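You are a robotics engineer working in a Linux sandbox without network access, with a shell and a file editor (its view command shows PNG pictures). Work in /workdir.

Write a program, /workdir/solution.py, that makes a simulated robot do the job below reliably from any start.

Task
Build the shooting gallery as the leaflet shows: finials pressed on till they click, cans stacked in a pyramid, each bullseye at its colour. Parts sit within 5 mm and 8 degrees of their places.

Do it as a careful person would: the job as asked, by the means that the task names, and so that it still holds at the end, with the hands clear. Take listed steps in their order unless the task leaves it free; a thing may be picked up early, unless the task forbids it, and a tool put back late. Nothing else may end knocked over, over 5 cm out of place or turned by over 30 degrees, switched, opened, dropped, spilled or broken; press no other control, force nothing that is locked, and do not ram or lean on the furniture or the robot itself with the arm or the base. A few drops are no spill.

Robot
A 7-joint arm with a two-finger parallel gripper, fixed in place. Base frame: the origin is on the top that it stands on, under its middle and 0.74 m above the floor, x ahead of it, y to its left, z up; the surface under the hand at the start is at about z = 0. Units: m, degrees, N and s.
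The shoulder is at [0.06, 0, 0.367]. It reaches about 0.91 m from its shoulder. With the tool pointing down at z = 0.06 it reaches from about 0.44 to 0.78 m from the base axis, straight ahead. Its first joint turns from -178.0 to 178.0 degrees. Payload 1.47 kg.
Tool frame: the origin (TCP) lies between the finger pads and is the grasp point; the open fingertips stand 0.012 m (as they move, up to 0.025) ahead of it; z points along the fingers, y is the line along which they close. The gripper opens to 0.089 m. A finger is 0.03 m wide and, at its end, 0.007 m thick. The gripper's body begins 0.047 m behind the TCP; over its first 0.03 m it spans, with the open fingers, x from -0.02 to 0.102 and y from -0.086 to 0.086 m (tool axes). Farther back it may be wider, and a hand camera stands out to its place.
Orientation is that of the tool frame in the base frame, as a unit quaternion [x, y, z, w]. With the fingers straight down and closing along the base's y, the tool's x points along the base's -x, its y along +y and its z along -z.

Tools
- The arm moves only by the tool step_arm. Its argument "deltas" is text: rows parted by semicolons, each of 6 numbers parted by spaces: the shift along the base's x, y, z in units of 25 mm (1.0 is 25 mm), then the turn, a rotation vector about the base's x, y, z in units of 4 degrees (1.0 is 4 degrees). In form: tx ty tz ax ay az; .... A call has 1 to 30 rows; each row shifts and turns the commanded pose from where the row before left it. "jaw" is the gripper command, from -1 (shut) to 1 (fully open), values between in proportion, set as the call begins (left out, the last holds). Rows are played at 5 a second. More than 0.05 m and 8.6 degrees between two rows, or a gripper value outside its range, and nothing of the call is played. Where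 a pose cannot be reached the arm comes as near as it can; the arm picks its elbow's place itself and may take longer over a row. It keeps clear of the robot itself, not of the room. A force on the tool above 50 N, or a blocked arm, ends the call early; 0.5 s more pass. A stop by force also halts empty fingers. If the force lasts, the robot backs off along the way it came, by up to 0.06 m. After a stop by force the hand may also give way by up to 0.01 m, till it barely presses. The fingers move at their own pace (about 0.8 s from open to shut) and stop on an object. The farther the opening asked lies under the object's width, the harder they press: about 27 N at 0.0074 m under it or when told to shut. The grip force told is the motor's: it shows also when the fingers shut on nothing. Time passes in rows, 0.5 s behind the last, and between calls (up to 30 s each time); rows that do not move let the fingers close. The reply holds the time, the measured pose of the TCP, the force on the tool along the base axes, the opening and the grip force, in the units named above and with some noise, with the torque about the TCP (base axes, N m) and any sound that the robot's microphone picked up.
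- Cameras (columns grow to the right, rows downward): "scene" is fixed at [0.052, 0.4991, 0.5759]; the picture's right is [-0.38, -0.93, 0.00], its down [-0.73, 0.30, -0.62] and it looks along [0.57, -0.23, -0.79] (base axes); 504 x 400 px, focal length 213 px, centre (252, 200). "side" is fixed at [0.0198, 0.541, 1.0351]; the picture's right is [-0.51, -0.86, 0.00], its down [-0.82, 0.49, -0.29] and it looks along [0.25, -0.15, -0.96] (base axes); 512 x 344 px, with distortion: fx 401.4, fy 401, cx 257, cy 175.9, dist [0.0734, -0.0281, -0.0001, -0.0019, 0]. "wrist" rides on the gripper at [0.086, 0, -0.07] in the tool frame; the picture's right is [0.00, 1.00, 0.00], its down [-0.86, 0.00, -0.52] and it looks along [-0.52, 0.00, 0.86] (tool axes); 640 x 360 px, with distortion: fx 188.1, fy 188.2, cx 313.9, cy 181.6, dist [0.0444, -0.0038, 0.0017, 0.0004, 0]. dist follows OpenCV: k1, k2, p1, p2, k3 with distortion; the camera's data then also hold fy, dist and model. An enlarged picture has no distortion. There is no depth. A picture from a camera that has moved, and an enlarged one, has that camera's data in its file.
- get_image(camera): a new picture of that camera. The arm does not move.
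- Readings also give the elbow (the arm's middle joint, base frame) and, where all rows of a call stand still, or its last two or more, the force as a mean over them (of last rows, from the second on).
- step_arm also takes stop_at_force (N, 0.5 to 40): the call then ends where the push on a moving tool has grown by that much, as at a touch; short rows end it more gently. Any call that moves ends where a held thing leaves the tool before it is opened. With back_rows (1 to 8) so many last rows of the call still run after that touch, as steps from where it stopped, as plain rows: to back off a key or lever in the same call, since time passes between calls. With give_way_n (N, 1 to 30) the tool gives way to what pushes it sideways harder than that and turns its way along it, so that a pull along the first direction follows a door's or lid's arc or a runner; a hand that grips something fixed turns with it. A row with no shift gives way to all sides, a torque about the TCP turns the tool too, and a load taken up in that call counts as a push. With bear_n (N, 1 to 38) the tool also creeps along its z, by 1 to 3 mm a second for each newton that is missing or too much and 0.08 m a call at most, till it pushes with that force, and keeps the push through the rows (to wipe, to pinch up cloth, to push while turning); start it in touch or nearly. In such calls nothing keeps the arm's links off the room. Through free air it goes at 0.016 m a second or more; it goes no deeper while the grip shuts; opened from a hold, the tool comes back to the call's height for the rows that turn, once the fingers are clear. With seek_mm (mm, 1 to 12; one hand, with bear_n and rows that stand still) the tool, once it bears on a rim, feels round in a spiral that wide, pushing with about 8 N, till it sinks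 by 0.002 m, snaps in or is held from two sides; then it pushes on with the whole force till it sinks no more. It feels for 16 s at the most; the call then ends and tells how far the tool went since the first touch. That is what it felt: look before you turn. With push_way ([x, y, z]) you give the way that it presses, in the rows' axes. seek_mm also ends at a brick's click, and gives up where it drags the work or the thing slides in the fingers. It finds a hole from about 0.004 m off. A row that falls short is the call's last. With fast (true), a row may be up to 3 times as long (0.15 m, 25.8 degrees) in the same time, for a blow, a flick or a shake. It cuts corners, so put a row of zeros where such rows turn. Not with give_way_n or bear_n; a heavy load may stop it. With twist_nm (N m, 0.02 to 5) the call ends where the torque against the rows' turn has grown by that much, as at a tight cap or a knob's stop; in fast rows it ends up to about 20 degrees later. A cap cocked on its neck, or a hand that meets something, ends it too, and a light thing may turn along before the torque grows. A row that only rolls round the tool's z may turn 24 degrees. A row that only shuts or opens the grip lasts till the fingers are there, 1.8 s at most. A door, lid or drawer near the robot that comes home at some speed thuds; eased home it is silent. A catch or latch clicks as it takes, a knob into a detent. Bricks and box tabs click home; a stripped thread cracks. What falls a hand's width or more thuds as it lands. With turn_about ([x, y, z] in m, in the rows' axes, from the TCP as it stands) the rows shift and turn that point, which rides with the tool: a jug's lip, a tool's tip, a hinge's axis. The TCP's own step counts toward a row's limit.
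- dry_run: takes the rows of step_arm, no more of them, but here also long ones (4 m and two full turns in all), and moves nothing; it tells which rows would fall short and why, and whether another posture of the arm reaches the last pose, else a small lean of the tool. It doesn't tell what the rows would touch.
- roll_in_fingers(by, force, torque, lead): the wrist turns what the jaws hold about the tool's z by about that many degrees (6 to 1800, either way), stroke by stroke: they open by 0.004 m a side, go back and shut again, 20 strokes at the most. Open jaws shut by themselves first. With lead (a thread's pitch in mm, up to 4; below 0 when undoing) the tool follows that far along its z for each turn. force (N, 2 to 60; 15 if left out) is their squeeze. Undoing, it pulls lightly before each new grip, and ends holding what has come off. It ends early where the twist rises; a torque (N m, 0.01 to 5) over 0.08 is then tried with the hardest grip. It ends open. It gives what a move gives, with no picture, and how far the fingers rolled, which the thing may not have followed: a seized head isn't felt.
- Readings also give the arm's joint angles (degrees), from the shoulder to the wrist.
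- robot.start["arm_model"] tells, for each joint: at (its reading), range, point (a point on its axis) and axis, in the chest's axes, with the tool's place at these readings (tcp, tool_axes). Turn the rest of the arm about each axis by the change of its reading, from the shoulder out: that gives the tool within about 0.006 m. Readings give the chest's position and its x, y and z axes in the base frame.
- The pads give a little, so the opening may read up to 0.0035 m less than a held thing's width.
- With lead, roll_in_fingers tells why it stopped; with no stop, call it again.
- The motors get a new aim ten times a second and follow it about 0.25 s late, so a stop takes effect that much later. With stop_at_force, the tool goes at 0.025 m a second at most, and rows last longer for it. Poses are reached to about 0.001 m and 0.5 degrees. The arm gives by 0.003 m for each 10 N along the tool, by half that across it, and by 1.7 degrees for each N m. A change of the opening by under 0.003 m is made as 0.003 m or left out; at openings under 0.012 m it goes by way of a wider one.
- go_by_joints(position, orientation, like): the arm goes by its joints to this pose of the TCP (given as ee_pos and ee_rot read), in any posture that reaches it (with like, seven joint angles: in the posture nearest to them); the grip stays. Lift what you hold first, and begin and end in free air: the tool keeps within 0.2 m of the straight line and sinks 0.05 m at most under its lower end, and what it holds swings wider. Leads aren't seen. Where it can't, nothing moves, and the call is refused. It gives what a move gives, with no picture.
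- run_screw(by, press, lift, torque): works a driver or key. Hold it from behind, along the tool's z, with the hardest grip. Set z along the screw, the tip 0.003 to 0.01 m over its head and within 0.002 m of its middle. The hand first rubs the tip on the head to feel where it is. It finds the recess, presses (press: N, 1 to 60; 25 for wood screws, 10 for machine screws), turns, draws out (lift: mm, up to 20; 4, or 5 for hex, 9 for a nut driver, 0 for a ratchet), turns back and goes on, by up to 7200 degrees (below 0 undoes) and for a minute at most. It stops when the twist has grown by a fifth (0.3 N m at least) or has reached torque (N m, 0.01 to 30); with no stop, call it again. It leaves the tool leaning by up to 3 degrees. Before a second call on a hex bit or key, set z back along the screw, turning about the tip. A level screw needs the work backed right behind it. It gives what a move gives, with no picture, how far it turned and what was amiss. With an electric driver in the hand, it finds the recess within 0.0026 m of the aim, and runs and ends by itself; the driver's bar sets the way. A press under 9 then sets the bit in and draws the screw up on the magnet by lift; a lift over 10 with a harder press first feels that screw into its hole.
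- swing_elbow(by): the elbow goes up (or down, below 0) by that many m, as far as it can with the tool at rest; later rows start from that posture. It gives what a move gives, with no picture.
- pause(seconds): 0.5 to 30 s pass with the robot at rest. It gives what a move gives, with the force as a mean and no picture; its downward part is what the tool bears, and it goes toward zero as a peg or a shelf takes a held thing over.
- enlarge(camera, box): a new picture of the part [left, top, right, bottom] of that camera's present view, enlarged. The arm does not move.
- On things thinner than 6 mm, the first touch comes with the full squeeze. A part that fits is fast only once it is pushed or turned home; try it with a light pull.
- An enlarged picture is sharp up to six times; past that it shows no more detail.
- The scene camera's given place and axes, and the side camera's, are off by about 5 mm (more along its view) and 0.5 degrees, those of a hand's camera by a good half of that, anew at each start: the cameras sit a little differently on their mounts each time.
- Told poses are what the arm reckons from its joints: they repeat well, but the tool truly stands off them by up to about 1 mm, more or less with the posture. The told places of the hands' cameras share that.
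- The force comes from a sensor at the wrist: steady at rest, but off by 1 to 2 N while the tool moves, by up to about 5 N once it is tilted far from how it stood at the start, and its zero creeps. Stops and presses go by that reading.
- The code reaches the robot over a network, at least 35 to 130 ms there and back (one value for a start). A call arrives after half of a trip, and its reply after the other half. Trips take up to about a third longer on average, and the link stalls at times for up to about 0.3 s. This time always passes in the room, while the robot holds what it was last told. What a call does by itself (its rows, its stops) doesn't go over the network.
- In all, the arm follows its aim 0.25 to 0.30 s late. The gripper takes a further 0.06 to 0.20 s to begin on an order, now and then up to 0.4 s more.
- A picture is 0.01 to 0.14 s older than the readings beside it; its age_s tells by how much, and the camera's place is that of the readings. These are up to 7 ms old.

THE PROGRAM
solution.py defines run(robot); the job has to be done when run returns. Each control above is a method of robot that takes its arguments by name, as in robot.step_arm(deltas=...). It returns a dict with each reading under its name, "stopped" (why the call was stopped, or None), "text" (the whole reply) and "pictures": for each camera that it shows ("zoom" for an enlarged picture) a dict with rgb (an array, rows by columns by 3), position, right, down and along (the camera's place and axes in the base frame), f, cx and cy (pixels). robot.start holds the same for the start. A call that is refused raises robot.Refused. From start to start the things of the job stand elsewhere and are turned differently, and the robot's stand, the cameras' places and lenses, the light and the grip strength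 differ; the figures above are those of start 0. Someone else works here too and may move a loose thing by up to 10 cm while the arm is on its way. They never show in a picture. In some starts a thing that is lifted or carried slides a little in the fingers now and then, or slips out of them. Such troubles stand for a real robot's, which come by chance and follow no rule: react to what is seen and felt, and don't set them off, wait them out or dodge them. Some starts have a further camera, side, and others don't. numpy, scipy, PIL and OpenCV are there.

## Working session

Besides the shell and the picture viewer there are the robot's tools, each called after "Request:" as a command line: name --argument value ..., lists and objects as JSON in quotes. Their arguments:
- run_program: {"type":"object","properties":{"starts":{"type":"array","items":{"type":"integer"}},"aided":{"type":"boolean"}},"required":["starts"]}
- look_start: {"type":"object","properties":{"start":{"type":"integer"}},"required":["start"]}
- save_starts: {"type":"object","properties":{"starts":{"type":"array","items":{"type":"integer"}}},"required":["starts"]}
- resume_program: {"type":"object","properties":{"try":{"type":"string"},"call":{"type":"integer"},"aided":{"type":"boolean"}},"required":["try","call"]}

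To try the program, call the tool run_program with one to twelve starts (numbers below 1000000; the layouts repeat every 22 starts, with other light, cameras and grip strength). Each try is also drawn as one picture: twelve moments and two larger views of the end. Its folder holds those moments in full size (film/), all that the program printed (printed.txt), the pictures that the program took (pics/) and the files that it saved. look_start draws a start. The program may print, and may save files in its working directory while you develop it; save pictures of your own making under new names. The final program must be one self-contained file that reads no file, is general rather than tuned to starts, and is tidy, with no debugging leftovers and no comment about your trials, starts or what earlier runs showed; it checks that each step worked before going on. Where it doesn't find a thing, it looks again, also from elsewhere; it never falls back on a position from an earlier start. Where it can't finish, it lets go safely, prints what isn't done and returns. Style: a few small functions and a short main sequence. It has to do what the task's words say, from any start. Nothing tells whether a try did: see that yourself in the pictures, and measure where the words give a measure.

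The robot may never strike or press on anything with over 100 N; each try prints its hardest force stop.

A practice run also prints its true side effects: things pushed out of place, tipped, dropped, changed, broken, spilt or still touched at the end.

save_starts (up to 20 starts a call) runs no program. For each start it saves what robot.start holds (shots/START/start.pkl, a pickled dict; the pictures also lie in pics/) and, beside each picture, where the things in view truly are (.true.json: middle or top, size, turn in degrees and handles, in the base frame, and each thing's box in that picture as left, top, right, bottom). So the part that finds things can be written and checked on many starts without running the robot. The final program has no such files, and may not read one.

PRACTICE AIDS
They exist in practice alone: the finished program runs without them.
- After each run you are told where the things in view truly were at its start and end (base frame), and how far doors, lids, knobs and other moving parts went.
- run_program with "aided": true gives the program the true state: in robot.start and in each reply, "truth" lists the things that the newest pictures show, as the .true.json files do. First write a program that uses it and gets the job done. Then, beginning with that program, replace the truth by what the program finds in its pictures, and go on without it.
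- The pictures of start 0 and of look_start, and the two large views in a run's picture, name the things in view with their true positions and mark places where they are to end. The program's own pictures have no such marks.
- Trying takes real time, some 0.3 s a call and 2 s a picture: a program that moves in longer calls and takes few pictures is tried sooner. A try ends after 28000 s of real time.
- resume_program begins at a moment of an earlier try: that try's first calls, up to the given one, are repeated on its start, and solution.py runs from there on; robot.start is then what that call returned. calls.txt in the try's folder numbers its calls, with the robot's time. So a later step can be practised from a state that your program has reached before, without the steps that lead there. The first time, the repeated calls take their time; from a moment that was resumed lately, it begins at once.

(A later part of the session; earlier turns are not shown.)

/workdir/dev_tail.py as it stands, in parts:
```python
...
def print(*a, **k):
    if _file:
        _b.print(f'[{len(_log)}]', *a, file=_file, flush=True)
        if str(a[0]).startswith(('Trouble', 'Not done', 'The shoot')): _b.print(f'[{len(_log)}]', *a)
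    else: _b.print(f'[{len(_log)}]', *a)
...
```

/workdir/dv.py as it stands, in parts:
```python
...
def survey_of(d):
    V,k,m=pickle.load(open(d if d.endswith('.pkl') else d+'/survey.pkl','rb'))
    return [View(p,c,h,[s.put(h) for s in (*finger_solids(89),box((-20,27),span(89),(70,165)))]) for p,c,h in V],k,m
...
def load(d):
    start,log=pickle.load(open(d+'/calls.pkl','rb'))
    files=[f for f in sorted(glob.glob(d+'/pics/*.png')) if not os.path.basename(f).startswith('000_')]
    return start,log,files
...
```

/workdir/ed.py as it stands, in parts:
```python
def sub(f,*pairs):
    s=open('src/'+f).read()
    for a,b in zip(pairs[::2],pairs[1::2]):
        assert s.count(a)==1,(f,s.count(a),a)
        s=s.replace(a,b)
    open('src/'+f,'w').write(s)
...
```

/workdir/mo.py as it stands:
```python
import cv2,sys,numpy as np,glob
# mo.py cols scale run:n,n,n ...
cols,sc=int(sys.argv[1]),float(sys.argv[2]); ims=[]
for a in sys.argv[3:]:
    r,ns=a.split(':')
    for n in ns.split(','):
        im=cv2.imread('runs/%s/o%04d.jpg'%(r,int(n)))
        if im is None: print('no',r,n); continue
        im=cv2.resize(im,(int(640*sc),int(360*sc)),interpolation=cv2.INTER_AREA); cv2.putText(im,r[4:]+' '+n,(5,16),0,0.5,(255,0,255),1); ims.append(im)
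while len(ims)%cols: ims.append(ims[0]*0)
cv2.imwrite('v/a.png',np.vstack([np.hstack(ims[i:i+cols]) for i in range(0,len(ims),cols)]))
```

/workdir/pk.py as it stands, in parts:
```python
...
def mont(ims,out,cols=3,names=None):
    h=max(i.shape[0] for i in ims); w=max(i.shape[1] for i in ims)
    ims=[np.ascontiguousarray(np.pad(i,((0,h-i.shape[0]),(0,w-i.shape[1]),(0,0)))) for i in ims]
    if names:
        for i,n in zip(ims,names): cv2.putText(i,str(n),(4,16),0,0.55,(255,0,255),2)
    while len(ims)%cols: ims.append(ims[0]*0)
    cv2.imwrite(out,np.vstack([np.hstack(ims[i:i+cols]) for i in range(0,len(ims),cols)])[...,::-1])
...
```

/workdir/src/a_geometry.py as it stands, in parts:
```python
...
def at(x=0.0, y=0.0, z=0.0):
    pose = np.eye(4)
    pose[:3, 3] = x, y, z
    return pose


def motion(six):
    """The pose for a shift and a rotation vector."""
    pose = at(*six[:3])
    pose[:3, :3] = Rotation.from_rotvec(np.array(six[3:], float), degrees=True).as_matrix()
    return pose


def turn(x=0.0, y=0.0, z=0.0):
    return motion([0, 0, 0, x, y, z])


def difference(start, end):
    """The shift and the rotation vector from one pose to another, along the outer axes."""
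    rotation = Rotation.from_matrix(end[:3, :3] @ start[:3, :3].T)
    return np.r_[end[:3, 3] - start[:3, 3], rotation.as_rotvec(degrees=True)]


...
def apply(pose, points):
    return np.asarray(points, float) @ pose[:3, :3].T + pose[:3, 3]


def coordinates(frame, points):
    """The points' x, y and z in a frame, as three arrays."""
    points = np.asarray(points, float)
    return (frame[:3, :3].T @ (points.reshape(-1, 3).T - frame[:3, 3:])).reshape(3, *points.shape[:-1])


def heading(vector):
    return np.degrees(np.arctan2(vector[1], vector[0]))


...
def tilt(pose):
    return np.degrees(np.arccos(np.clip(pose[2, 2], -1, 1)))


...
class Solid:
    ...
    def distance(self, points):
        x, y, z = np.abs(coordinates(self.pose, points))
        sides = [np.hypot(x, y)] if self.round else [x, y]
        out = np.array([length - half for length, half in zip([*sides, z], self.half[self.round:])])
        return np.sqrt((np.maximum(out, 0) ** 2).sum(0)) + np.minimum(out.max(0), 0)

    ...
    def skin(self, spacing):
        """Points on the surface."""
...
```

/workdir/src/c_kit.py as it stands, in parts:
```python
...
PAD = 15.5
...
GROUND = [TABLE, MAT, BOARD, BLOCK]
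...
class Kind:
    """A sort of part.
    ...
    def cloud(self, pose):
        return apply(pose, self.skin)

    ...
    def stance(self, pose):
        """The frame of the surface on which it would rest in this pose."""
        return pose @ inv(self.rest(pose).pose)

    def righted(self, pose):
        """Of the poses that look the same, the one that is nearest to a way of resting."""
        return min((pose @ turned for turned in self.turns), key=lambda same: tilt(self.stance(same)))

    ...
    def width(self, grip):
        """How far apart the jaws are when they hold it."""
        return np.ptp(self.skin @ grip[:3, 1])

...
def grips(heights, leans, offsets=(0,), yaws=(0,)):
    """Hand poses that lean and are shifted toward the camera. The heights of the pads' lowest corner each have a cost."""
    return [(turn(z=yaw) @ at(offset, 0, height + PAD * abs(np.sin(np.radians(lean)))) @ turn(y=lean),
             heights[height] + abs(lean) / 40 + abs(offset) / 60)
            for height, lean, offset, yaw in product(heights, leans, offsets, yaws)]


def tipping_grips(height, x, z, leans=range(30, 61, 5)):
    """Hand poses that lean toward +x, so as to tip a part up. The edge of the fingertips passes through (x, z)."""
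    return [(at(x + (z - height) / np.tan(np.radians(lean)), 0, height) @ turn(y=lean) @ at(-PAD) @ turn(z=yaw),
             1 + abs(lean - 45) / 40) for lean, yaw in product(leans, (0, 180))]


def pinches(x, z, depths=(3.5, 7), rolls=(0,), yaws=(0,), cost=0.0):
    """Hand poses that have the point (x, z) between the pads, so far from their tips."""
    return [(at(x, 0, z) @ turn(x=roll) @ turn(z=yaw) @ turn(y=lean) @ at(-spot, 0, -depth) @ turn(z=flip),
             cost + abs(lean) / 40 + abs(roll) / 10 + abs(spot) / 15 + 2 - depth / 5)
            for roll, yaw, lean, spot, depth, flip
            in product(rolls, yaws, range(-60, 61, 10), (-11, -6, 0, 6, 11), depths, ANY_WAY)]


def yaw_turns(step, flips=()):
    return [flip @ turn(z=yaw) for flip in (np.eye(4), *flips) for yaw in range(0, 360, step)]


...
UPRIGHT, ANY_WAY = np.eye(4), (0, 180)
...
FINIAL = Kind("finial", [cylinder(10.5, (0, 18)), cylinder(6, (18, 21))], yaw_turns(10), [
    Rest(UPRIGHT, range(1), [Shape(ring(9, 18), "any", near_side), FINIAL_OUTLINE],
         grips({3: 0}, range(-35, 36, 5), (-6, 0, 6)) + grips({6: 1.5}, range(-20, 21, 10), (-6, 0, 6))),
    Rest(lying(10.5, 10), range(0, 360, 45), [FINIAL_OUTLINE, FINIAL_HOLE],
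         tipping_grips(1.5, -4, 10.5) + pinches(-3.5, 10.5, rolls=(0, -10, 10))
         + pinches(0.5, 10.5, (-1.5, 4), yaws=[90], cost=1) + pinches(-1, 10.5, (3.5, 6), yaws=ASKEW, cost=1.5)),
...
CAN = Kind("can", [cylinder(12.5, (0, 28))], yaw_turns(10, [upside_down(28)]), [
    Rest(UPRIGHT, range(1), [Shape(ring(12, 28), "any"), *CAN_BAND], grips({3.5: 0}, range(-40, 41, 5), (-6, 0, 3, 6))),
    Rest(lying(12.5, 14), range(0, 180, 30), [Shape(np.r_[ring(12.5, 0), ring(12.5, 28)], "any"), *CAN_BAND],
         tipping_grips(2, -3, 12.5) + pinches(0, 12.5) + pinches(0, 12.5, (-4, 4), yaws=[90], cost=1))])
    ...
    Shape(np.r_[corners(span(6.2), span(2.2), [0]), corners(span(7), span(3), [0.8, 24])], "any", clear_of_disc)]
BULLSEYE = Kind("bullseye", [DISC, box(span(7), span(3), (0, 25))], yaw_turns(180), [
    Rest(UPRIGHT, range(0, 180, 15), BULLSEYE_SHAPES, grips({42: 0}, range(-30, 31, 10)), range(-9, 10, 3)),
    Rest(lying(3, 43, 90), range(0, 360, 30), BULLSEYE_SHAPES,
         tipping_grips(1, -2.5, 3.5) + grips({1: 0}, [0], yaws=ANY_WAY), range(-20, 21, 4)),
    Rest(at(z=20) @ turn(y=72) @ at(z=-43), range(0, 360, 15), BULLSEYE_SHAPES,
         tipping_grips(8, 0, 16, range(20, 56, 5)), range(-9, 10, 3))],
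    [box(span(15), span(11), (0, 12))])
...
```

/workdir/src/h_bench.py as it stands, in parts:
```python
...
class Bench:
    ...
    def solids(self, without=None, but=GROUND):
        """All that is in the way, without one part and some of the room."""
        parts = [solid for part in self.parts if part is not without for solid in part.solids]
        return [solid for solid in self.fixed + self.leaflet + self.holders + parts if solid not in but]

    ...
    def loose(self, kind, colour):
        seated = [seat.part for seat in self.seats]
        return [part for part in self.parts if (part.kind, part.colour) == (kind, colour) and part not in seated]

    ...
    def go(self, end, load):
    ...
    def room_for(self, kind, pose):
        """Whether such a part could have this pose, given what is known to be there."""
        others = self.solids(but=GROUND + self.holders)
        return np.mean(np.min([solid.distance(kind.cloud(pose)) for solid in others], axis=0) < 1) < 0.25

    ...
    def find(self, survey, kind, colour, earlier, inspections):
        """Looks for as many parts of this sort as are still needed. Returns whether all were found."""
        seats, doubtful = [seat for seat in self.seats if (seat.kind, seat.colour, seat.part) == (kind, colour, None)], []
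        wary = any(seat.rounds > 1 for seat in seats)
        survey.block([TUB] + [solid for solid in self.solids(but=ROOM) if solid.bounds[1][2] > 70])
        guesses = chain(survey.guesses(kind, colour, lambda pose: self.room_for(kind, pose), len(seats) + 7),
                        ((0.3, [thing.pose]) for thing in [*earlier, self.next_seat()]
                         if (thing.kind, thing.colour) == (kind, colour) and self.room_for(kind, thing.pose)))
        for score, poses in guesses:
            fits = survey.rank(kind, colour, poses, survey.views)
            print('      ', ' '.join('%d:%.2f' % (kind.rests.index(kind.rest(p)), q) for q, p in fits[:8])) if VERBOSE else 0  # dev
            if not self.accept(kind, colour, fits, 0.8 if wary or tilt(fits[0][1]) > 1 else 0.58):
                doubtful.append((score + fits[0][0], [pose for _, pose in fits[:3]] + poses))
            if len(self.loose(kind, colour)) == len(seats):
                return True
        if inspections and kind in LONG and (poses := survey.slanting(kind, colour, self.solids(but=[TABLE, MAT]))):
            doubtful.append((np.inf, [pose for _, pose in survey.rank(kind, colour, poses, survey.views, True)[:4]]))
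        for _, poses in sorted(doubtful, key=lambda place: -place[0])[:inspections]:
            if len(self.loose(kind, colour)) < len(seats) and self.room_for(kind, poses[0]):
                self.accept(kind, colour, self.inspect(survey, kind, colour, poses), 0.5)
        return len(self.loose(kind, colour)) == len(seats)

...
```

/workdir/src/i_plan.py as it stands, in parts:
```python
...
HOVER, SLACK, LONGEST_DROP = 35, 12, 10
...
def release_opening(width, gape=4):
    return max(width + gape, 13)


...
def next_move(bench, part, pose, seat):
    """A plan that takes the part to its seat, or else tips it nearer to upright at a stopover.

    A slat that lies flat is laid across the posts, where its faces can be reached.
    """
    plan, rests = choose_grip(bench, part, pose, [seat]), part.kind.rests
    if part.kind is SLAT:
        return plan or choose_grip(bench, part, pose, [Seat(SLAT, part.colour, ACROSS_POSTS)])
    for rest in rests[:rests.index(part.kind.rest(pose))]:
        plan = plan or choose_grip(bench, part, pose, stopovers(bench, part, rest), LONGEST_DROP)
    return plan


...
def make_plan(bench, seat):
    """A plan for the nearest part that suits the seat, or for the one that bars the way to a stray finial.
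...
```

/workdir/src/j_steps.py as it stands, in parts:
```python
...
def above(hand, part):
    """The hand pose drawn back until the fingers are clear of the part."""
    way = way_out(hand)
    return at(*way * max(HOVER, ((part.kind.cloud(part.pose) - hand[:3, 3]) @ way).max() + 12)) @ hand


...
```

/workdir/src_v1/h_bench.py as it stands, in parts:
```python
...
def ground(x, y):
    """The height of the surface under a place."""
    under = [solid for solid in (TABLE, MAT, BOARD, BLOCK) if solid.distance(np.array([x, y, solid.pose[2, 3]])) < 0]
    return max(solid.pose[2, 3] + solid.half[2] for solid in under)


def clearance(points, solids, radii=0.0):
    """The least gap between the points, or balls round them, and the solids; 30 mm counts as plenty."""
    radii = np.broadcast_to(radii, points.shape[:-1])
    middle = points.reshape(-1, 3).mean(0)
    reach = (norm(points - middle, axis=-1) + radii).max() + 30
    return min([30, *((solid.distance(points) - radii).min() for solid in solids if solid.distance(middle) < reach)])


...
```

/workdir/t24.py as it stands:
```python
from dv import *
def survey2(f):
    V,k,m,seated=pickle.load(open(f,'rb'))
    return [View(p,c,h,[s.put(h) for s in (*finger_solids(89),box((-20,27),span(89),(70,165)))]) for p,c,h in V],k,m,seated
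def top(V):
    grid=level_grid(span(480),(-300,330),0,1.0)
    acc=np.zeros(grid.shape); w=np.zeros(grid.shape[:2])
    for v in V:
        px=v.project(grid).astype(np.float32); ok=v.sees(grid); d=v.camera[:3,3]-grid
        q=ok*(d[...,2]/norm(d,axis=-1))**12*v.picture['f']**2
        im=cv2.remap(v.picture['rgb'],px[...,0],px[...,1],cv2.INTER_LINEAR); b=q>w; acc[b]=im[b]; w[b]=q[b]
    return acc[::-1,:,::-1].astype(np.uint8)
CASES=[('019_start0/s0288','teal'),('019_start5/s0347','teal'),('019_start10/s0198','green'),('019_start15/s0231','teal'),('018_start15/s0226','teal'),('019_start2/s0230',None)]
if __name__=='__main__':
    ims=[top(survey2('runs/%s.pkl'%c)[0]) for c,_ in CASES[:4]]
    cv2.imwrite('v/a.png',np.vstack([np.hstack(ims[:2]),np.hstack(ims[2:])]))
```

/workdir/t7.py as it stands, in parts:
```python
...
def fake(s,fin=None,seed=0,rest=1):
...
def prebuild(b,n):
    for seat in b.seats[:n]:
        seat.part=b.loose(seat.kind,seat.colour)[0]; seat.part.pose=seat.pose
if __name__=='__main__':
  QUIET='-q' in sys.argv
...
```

```bash
cd /workdir && python3 mo.py 2 0.9 026_start70:1463 026_start71:2032 026_start66:1430 026_start86:747; grep -E "inspect bullseye red" runs/026_start86/log.txt | cut -c1-120 | head -3; grep -E "inspect finial" runs/026_start74/log.txt | cut -c1-120 | head -8; grep -E "^\[(8[0-9][0-9]|9[0-9][0-9]|7[0-9][0-9])\] (plan|Trouble|sight|closed)" runs/026_start69/log.txt | cut -c1-170 | head -20
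```

```text
[747] inspect bullseye red -195 53 1:0.77 1:0.77 1:0.59 1:0.44 1:0.43
[998] inspect bullseye red -185 56 1:0.83 1:0.83 1:0.76 1:0.76
[433] inspect finial white -51 -114 1:0.26 1:0.25 1:0.25 1:0.18 1:0.16
[448] inspect finial white 174 194 2:0.22 2:0.13 2:0.05 2:-0.01
[534] inspect finial white 50 -115 1:0.19 1:0.18 1:0.17 1:0.17 1:0.16
[547] inspect finial white 29 194 2:0.22 2:0.13 2:0.02 2:0.00
[559] inspect finial white -10 194 2:0.20 2:0.17 2:0.06 2:-0.01
[646] inspect finial white 27 195 2:0.22 2:0.17 2:0.06 2:-0.03
[729] inspect finial white 50 -115 1:0.19 1:0.19 1:0.18 1:0.18 1:0.18
[742] inspect finial white -200 195 2:0.27 2:0.18 2:0.05 2:-0.03
[766] plan bullseye yellow rest 2 cost 3.5 grip [  0.3   0.   39.4 -42.   -0.  175. ] pick [-96. -49.  51.] yaw 3 tilt 35 roll -5 69 seat
[772] sight bullseye [ -79.93    2.27   11.97  -24.42  -13.24 -177.82] 0.88 [0.69 0.45] 2
[772] plan bullseye yellow rest 2 cost 4.6 grip [  9.1   0.   47.7 -78.9  -0.  161.8] pick [-92. -49.  47.] yaw 178 tilt 25 roll 4 185 [  20. -175.  -11.]
[781] sight bullseye [-0.41 -0.02 -0.02 -0.   -0.   -0.01] 0.59 [] 2
[787] closed 5.9 [-0.19 -0.26 -0.03] [0.0, 3.2, 1.0] [-0.09, 0.01, -0.07] 27.5
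[800] plan bullseye yellow rest 0 cost 0.1 grip [  0.    0.   41.5   0.    0.  180. ] pick [  20. -175.   30.] yaw 180 tilt 0 roll 0 109 seat
[805] sight bullseye [ 4.83 -2.68 -0.02 -0.   -0.    1.65] 0.41 [] 0
[805] Trouble with the yellow bullseye: it is not where it should be
[811] sight can [-0.04  0.14  0.06 -0.   -0.    0.  ] 0.97 [] 0
[812] sight can [-0.03  0.24  0.01  0.    0.    0.  ] 1.0 [] 0
[813] sight can [-0.03  0.14  0.06 -0.    0.   -0.  ] 0.96 [] 0
[814] sight can [-0.09  0.12  0.06 -0.   -0.    0.  ] 0.94 [] 0
[815] sight can [ 0.    0.14  0.06 -0.    0.    0.  ] 0.96 [] 0
[816] sight can [0.02 0.07 0.05 0.   0.   0.  ] 0.86 [] 0
[900] plan bullseye yellow rest 2 cost 1.7 grip [  1.5   0.   39.6  26.6  -0.  178. ] pick [  50. -177.   11.] yaw -177 tilt 51 roll 0 176 seat
[906] sight bullseye [-3.63 -0.08  0.07  0.04  0.    0.61] 0.9 [0.71] 2
[913] closed 5.9 [ 0.3  -0.26 -0.12] [-0.6, 0.6, 1.8] [-0.05, -0.32, 0.03] 27.1
[933] sight bullseye [-0.04  0.19 -0.31 -0.13 -0.09  0.13] 0.75 [] 0
[933] plan bullseye red rest 0 cost 0.4 grip [  0.1   0.   44.2 -15.7   0.  179.3] pick [-203.   35.   44.] yaw -180 tilt 10 roll 0 53 seat
[937] sight bullseye [ 0.35  0.22 -0.32 -0.    0.   -0.47] 0.96 [] 0
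```

View /workdir/v/a.png

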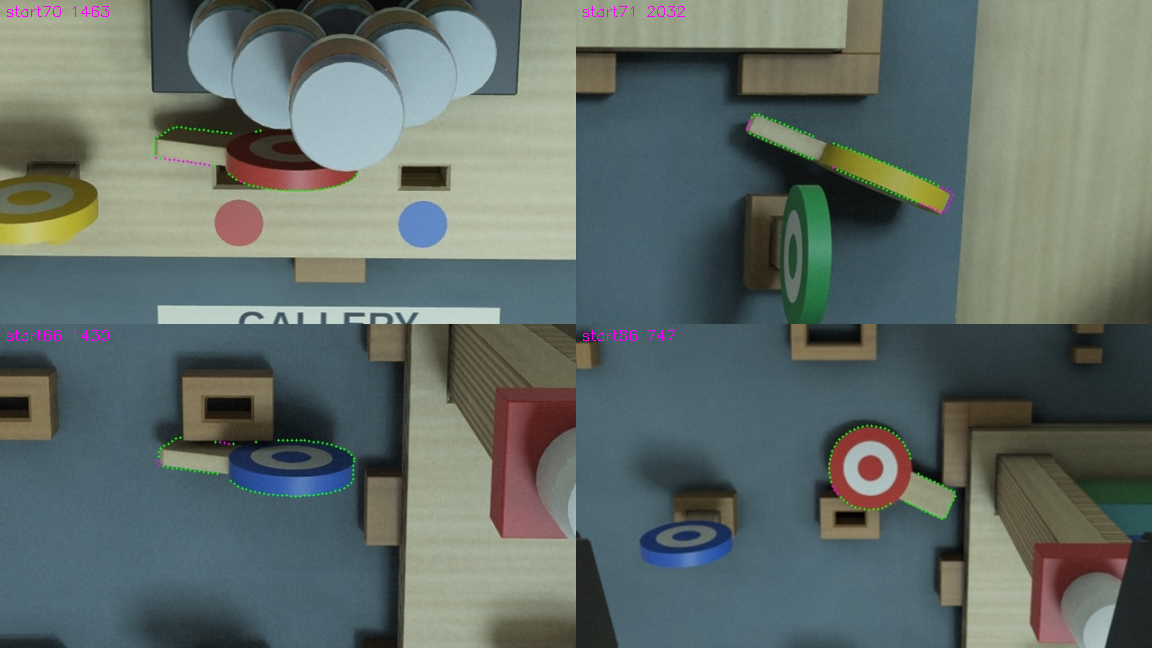

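```bash
cd /workdir && cat t26.py; ls runs/026_start74/*.pkl; python3 t26.py 026_start74
```

```text
from t24 import *
ims=[]
for d in sys.argv[1:]:
    V,k,m=survey_of(d if d.endswith('.pkl') else 'runs/'+d); im=top(V)[60:540,60:900].copy(); cv2.putText(im,d,(5,470),0,0.8,(255,0,255),2); ims.append(im[...,::-1])
mont(ims,'v/a.png',2)
runs/026_start74/calls.pkl
runs/026_start74/s0420.pkl
runs/026_start74/s0521.pkl
runs/026_start74/s0631.pkl
runs/026_start74/s0716.pkl
runs/026_start74/s0810.pkl
runs/026_start74/s0907.pkl
runs/026_start74/s1005.pkl
runs/026_start74/s1117.pkl
runs/026_start74/survey.pkl
```

View /workdir/v/a.png

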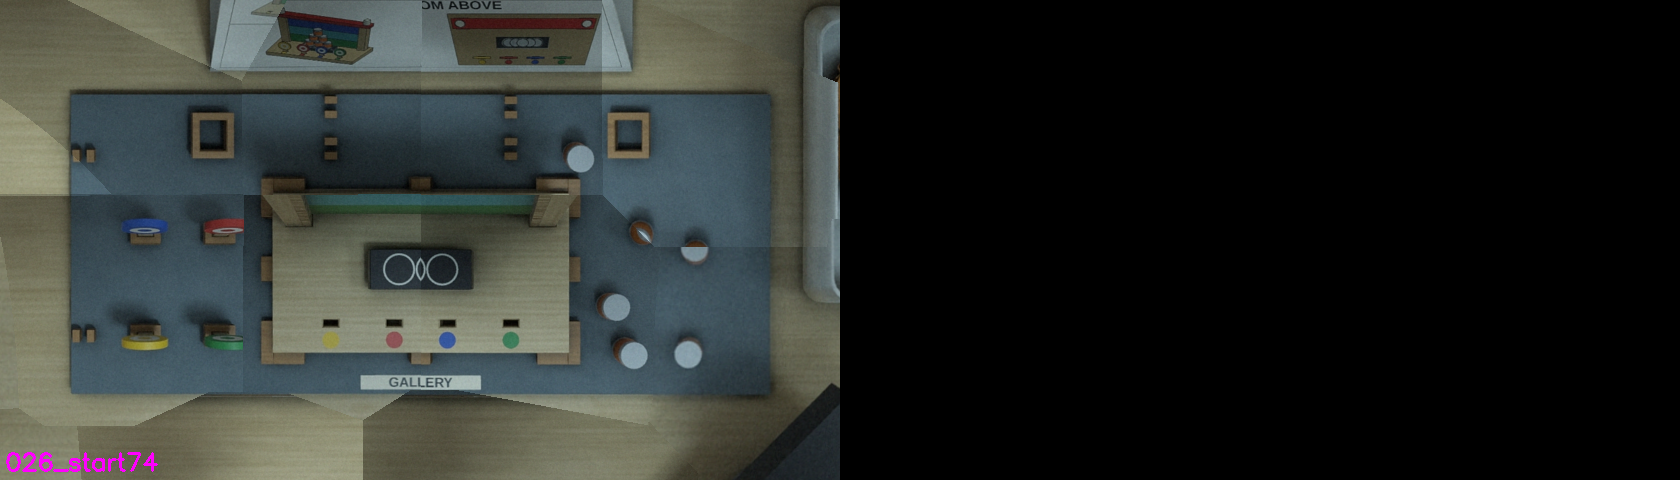

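```bash
cd /workdir && python3 - <<'E'
from t24 import *
V,k,m=survey_of('runs/026_start74'); print(len(V))
mont([V[i].picture['rgb'] for i in (8,10,12,14,17,31)],'v/a.png',3)
E
grep -E "finial" runs/026_start74/log.txt | sed -n 1,22p | cut -c1-170
```

```text
30
[53] find finial white 0.89 rest 1 [-276.  189.  -11.    0.   -0.   93.] 1:0.89 1:0.67 1:0.67 rivals 2
[53] find finial white 0.91 rest 1 [226. 190. -11.   0.  -0.  94.] 1:0.91 1:0.68 1:0.61 rivals 3
[224] plan finial white rest 1 cost 3.3 grip [   0.6    0.    19.5   -0.  -120.    -0. ] pick [-277.  198.   -1.] yaw 93 tilt 30 roll 0 11 [-120.  -185.    -0.5]
[231] sight finial [-0.26  0.04  0.15  0.   -0.    0.83] 0.97 [0.53 0.53] 1
[248] plan finial white rest 1 cost 3.8 grip [ -0.2   1.2   8.2  51.8 -43.5  89.7] pick [-120. -177.   -2.] yaw 90 tilt 30 roll 0 193 [-280. -175.  -11.]
[255] sight finial [ 0.08 -0.06 -0.03 -0.    0.    0.28] 0.88 [] 1
[274] plan finial white rest 0 cost 1.1 grip [ -5.2   3.    7.  -19.6   5.3 148.9] pick [-282. -181.   -4.] yaw -110 tilt 15 roll 0 57 seat
[282] sight finial [-1.03 -0.77  0.38 -0.    0.    0.  ] 0.94 [] 0
[307] sight finial [-0.01 -0.07  0.59 -0.38 -0.22  0.  ] 0.99 [] 0
[307] RESULT finial white [ 0.01 -0.09  0.58 -0.38 -0.22  0.  ]
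[307] plan finial white rest 1 cost 5.7 grip [  0.4 -11.1  10.5  73.7 -61.9 -61.9] pick [237. 191.   1.] yaw 4 tilt 0 roll 0 230 [-120.  -165.    -0.5]
[314] sight finial [ 1.56  0.04  0.14  0.   -0.    2.05] 1.0 [1.   0.65 0.39] 1
[329] plan finial white rest 1 cost 5.4 grip [  3.4   2.8   3.4 -10.5  28.8  39.1] pick [-120. -168.    4.] yaw 90 tilt 60 roll 0 157 seat
[338] sight finial [ 2.64  0.55  0.25 -0.    0.   -0.6 ] 1.0 [] 1
[349] Trouble: test drop finial [126.  55. 181.  13. -15.  -0.]
[349] Trouble with the white finial: test
[433] inspect finial white -51 -114 1:0.26 1:0.25 1:0.25 1:0.18 1:0.16
[448] inspect finial white 174 194 2:0.22 2:0.13 2:0.05 2:-0.01
[448] Trouble with the white finial: none was found
[534] inspect finial white 50 -115 1:0.19 1:0.18 1:0.17 1:0.17 1:0.16
[547] inspect finial white 29 194 2:0.22 2:0.13 2:0.02 2:0.00
[559] inspect finial white -10 194 2:0.20 2:0.17 2:0.06 2:-0.01Traceback (most recent call last):
  File "<stdin>", line 3, in <module>
IndexError: list index out of range
```

View /workdir/v/a.png

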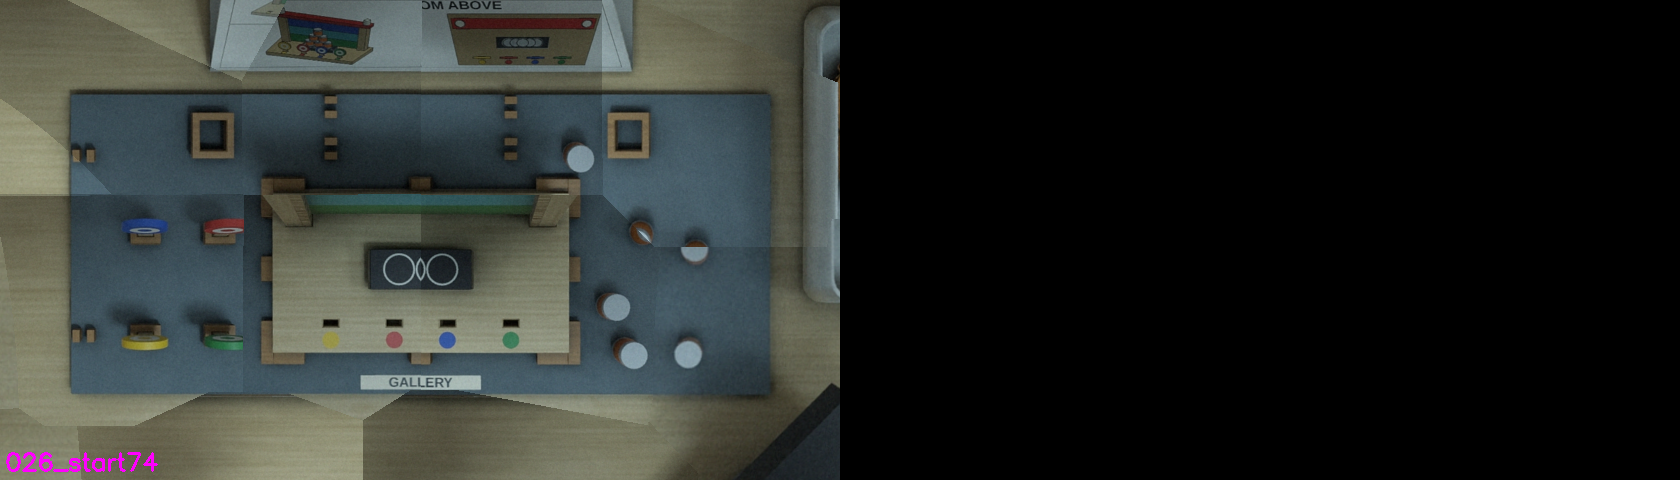

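```bash
cd /workdir && python3 - <<'E'
from t24 import *
V,k,m=survey_of('runs/026_start74')
mont([V[i].picture['rgb'] for i in (8,10,12,14,17,19,21,27,29)],'v/a.png',3)
E
```

```text
(no output)
```

View /workdir/v/a.png

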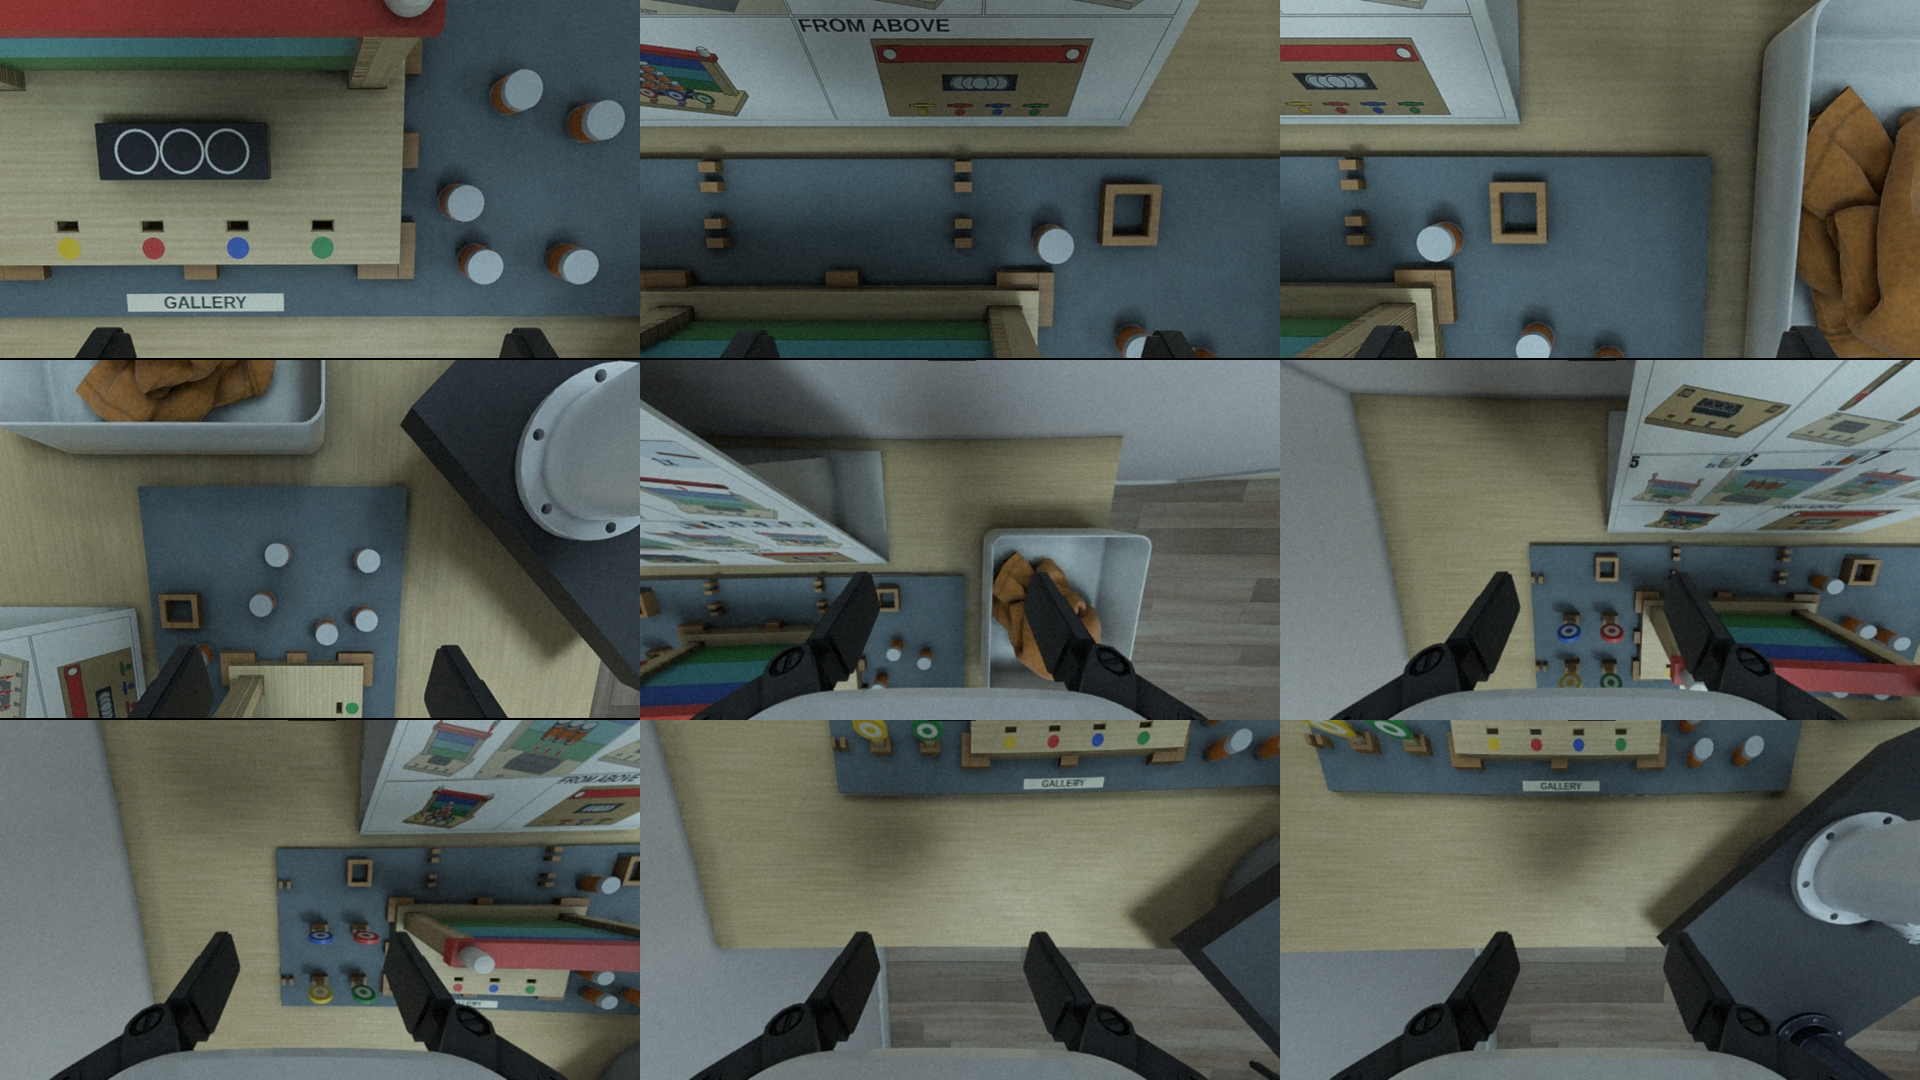

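```bash
cd /workdir && python3 - <<'E'
from ed import *
sub('h_bench.py','''        others = self.solids(but=GROUND + self.holders)
        return np.mean(np.min([solid.distance(kind.cloud(pose)) for solid in others], axis=0) < 1) < 0.25''','''        others, cloud = self.solids(but=GROUND + self.holders), kind.cloud(at(z=2) @ pose)
        return np.mean(np.min([solid.distance(cloud) for solid in others], axis=0) < 1) < 0.25''','((0.3, [thing.pose])','((0.5, [thing.pose])')
E
cat > t39.py <<'E'
from t7 import *
from scipy.optimize import minimize
def settle(b,kind,pose,part):
    com={BULLSEYE:[0,0,40],CAN:[0,0,14],FINIAL:[0,0,10]}[kind]; c0=apply(pose,com); skin=np.concatenate([s.skin(3) for s in kind.solids])
    so=[s for s in b.solids(part,but=()) if s.distance(c0)<75]
    def P(v): return at(*c0+v[:3])@motion([0,0,0,*v[3:]*3])@at(*-c0)@pose
    def f(v,k):
        q=apply(P(v),skin); d=np.min([s.distance(q) for s in so],axis=0)
        return v[2]+0.04*(v[0]**2+v[1]**2)+k*(np.minimum(d,0)**2).sum()
    v=np.zeros(6)
    for k in (0.02,0.3): v=minimize(f,v,args=(k,),method='BFGS',options=dict(maxiter=60,eps=1e-3)).x
    return P(v)
def scene(s,kind,r):
    b=fake(s,[(259,100,0),(-259,100,0)],rest=0); k={FINIAL:6,CAN:8,BULLSEYE:14}[kind]; n=k+r.integers({FINIAL:2,CAN:6,BULLSEYE:4}[kind])
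    prebuild(b,n); seat=b.seats[n]; part=b.loose(kind,seat.colour)[0]
    return b,seat,part
def sample(i,kind):
    r=np.random.default_rng(i); s=int(r.integers(20)); b,seat,part=scene(s,kind,r)
    while True:
        u=np.clip(r.uniform(-.2,1.2),0,1); p=part.pose[:3,3]*(1-u)+seat.pose[:3,3]*u+r.normal(0,{BULLSEYE:18,CAN:30,FINIAL:40}[kind],3)
        rest=kind.rests[r.choice({BULLSEYE:[1,2],CAN:[0,1,1],FINIAL:[0,1,1,1,3]}[kind])]
        pose=at(p[0],p[1],float(ground(p))+.3)@turn(z=r.uniform(0,360))@rest.pose; so=b.solids(part,but=())
        z=next((z for z in range(0,26,2) if clearance(kind.cloud(at(z=z)@pose),so)>0),None)
        if z is None: continue
        return s,settle(b,kind,at(z=z)@pose,part)
def chain_(b,seat,part):
    out=''
    for _ in range(4):
        try: pl=make_plan(b,seat)
        except Trouble as e: return False,out
        rt=go(b,above(pl.pick,pl.part),pl.width+SLACK); b.arm.hand=at(z=18)@pl.pick
        rt+=go(b,at(z=pl.drop+pl.seat.depth+30)@pl.seat.pose@pl.grip,pl.width,(pl.part,inv(pl.grip)))
        out+=' c%.1f'%pl.cost+('' if pl.seat is seat else '>r%d'%seat.kind.rests.index(seat.kind.rest(pl.seat.pose)))
        if 'NOROUTE' in rt: return False,out+rt
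        pl.part.pose=pl.seat.pose; b.arm.hand=above(pl.seat.pose@pl.grip,pl.part); b.arm.opening=release_opening(pl.width)
        if pl.seat is seat: return True,out
    return False,out
def get(i,kind):
    f='cache/%s%d.pkl'%(kind.name,i)
    if not os.path.exists(f): pickle.dump(sample(i,kind),open(f,'wb'))
    s,pose=pickle.load(open(f,'rb')); r=np.random.default_rng(i); r.integers(20); b,seat,part=scene(s,kind,r); part.pose=kind.righted(pose)
    b.loose=lambda k,c:[part] if k is kind else []
    return s,b,seat,part
if __name__=='__main__':
    os.makedirs('cache',exist_ok=True); kind=globals()[sys.argv[1]]; ids=eval(sys.argv[2]); good=0; T=time.time(); bad=[]
    for i in ids:
        s,b,seat,part=get(i,kind); d=difference(np.eye(4),kind.stance(part.pose)); head='%d s%d seat%d r%d %s yaw %.0f tilt %.0f'%(i,s,b.seats.index(seat),kind.rests.index(kind.rest(part.pose)),d[:3].round(),heading(kind.stance(part.pose)[:,0]),tilt(kind.stance(part.pose)))
        ok,out=chain_(b,seat,part); good+=ok; bad+=[i]*(not ok)
        if not ok or '-v' in sys.argv: print(head,ok,out,flush=True)
    print(good,'of',len(ids),bad,'%.0fs'%(time.time()-T))
E
export OMP_NUM_THREADS=1 OPENBLAS_NUM_THREADS=1; (timeout 560 python3 t39.py CAN 'range(60)' > v/can.txt 2>&1 &) ; timeout 560 python3 t39.py BULLSEYE 'range(60)' | tail -40; sleep 5; cat v/can.txt
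```

```text
15 s18 seat16 r1 [-220.   29.   10.] yaw -69 tilt 29 False 
16 s10 seat16 r1 [-133.   19.   18.] yaw -45 tilt 0 False 
17 s14 seat17 r1 [-206.  -88.    7.] yaw 171 tilt 20 False 
18 s17 seat15 r1 [-53. -53.  18.] yaw -171 tilt 0 False 
20 s17 seat15 r1 [-101.    2.   18.] yaw 36 tilt 0 False 
21 s6 seat17 r1 [-46. -30.  29.] yaw 174 tilt 33 False 
22 s15 seat15 r1 [-213.   17.    8.] yaw -48 tilt 23 False 
23 s0 seat16 r1 [-67. -69.  18.] yaw 165 tilt 0 False 
24 s7 seat15 r1 [-164.    0.    8.] yaw -83 tilt 24 False 
25 s10 seat14 r1 [-285. -106.   -0.] yaw -32 tilt 0 False 
26 s17 seat15 r1 [-164.   52.    8.] yaw -116 tilt 23 False 
27 s0 seat16 r1 [-185.   -5.   -0.] yaw 4 tilt 0 False 
28 s13 seat17 r2 [ 86. -61.  18.] yaw -45 tilt 0 False 
30 s2 seat14 r1 [-274.  -42.    7.] yaw -174 tilt 21 False 
31 s10 seat17 r1 [-192.  -83.    8.] yaw 25 tilt 23 False 
32 s17 seat14 r1 [-172.  -40.   -0.] yaw -9 tilt 0 False 
33 s17 seat15 r1 [-89. -16.  18.] yaw -88 tilt 0 False 
34 s1 seat14 r1 [-44. -43.  18.] yaw -43 tilt 0 False 
35 s2 seat15 r1 [-106.   10.   18.] yaw 178 tilt 0 False 
37 s3 seat16 r1 [-77. -17.  18.] yaw -19 tilt 0 False 
38 s4 seat15 r1 [-166.   28.   -0.] yaw -64 tilt 0 False 
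39 s19 seat16 r1 [-102.  -29.   18.] yaw 54 tilt 0 False 
40 s11 seat16 r1 [-209.    1.   -0.] yaw -179 tilt 0 False 
41 s13 seat17 r1 [-39. -85.  13.] yaw -39 tilt 41 False 
42 s1 seat17 r1 [ 82. -58.  18.] yaw 56 tilt 0 False 
43 s10 seat16 r1 [-284.   20.    8.] yaw -31 tilt 25 False 
44 s13 seat14 r1 [-242.  -41.   -0.] yaw 114 tilt 0 False 
45 s18 seat16 r1 [-97. -11.  18.] yaw -45 tilt 0 False 
46 s10 seat17 r1 [-209.  -48.    9.] yaw -168 tilt 26 False 
48 s2 seat15 r1 [-89.   4.  18.] yaw -122 tilt 0 False 
49 s0 seat15 r1 [-32. -87.  12.] yaw -136 tilt 36 False 
50 s15 seat17 r1 [ 93. -84.  13.] yaw 12 tilt 43 False 
51 s7 seat17 r1 [-133.  -34.   18.] yaw 56 tilt 0 False 
52 s19 seat16 r1 [-92. -19.  18.] yaw 143 tilt 0 False 
54 s6 seat14 r1 [-165.  -29.   -0.] yaw -90 tilt 0 False 
55 s19 seat17 r1 [ 85. -26.  18.] yaw -106 tilt 0 False 
56 s7 seat16 r1 [-242.   52.   -0.] yaw -141 tilt 0 False 
57 s1 seat16 r1 [-108.   19.   18.] yaw 168 tilt 0 False 
59 s15 seat16 r1 [ 51. -48.  18.] yaw 2 tilt 0 False 
11 of 60 [0, 2, 3, 4, 5, 6, 8, 10, 11, 12, 15, 16, 17, 18, 20, 21, 22, 23, 24, 25, 26, 27, 28, 30, 31, 32, 33, 34, 35, 37, 38, 39, 40, 41, 42, 43, 44, 45, 46, 48, 49, 50, 51, 52, 54, 55, 56, 57, 59] 53s
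12 s12 seat9 r0 [22. 28. 18.] yaw 80 tilt 0 False 
```

```bash
cd /workdir && cat v/can.txt; pkill -f t39.py; python3 - <<'E'
from ed import *
sub('c_kit.py','''        return np.ptp(self.skin @ grip[:3, 1])''','''        x, y, z = coordinates(grip, self.skin)
        return np.ptp(y[(np.abs(x) < PAD) & (z > -1)])''',
'''def yaw_turns(''','''def copies(options, motions, cost):
    """The same grips, made elsewhere on the part."""
    return [(pose @ tips, own + cost) for pose, (tips, own) in product(motions, options)]


def yaw_turns(''',
'''BULLSEYE = Kind(''','''ON_RIM, FLAT_ON_RIM = tipping_grips(1, -2.5, 3.5), grips({1: 0}, [0], yaws=ANY_WAY)
BULLSEYE = Kind(''',
'''         tipping_grips(1, -2.5, 3.5) + grips({1: 0}, [0], yaws=ANY_WAY), range(-20, 21, 4)),''',
'''         ON_RIM + copies(ON_RIM, [turn(z=yaw + flip) for yaw in range(-45, 46, 15) for flip in ANY_WAY], 1)
         + copies(FLAT_ON_RIM, [turn(z=yaw) for yaw in range(-30, 31, 15)], 0) + copies(FLAT_ON_RIM, [at(-38)], 0.5)
         + copies(ON_RIM, [at(-33) @ turn(z=flip) for flip in ANY_WAY], 1), range(-20, 21, 5)),''',
'''tipping_grips(8, 0, 16, range(20, 56, 5)), range(-9, 10, 3))''','''tipping_grips(8, 0, 16, range(20, 56, 5)) + pinches(0, 32, (4, 10), cost=1), range(-20, 21, 4))''')
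sub('i_plan.py','''    for rest in rests[:rests.index(part.kind.rest(pose))]:
        plan = plan''','''    for rest in rests[:rests.index(part.kind.rest(pose))] if part.kind is not BULLSEYE else ():
        plan = plan''')
E
export OMP_NUM_THREADS=1 OPENBLAS_NUM_THREADS=1; (timeout 560 python3 t39.py BULLSEYE 'range(30)' > v/b1.txt 2>&1 &) ; timeout 560 python3 t39.py BULLSEYE 'range(30,60)' | tail -40; sleep 20; cat v/b1.txt
```

```text
12 s12 seat9 r0 [22. 28. 18.] yaw 80 tilt 0 False 
22 s15 seat10 r1 [159. -26.  -0.] yaw 180 tilt 5 False 
31 s10 seat17 r1 [-192.  -83.    8.] yaw 25 tilt 23 False 
32 s17 seat14 r1 [-172.  -40.   -0.] yaw -9 tilt 0 False 
35 s2 seat15 r1 [-106.   10.   18.] yaw 178 tilt 0 False 
37 s3 seat16 r1 [-77. -17.  18.] yaw -19 tilt 0 False 
38 s4 seat15 r1 [-166.   28.   -0.] yaw -64 tilt 0 False 
40 s11 seat16 r1 [-209.    1.   -0.] yaw -179 tilt 0 False 
41 s13 seat17 r1 [-39. -85.  13.] yaw -39 tilt 41 False 
44 s13 seat14 r1 [-242.  -41.   -0.] yaw 114 tilt 0 False 
46 s10 seat17 r1 [-209.  -48.    9.] yaw -168 tilt 26 False 
48 s2 seat15 r1 [-89.   4.  18.] yaw -122 tilt 0 False 
52 s19 seat16 r1 [-92. -19.  18.] yaw 143 tilt 0 False 
54 s6 seat14 r1 [-165.  -29.   -0.] yaw -90 tilt 0 False 
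55 s19 seat17 r1 [ 85. -26.  18.] yaw -106 tilt 0 False 
57 s1 seat16 r1 [-108.   19.   18.] yaw 168 tilt 0 False 
16 of 30 [31, 32, 35, 37, 38, 40, 41, 44, 46, 48, 52, 54, 55, 57] 262s
2 s16 seat15 r1 [-174.  -27.   -0.] yaw 97 tilt 0 False 
3 s16 seat14 r1 [-240.  -74.   -0.] yaw 161 tilt 0 False 
4 s14 seat17 r1 [-223.  -58.    8.] yaw 177 tilt 25 False 
5 s13 seat17 r1 [ 65. -45.  18.] yaw 147 tilt 0 False 
17 s14 seat17 r1 [-206.  -88.    7.] yaw 171 tilt 20 False 
21 s6 seat17 r1 [-46. -30.  29.] yaw 174 tilt 33 False 
24 s7 seat15 r1 [-164.    0.    8.] yaw -83 tilt 24 False 
26 s17 seat15 r1 [-164.   52.    8.] yaw -116 tilt 23 False 
22 of 30 [2, 3, 4, 5, 17, 21, 24, 26] 219s
```

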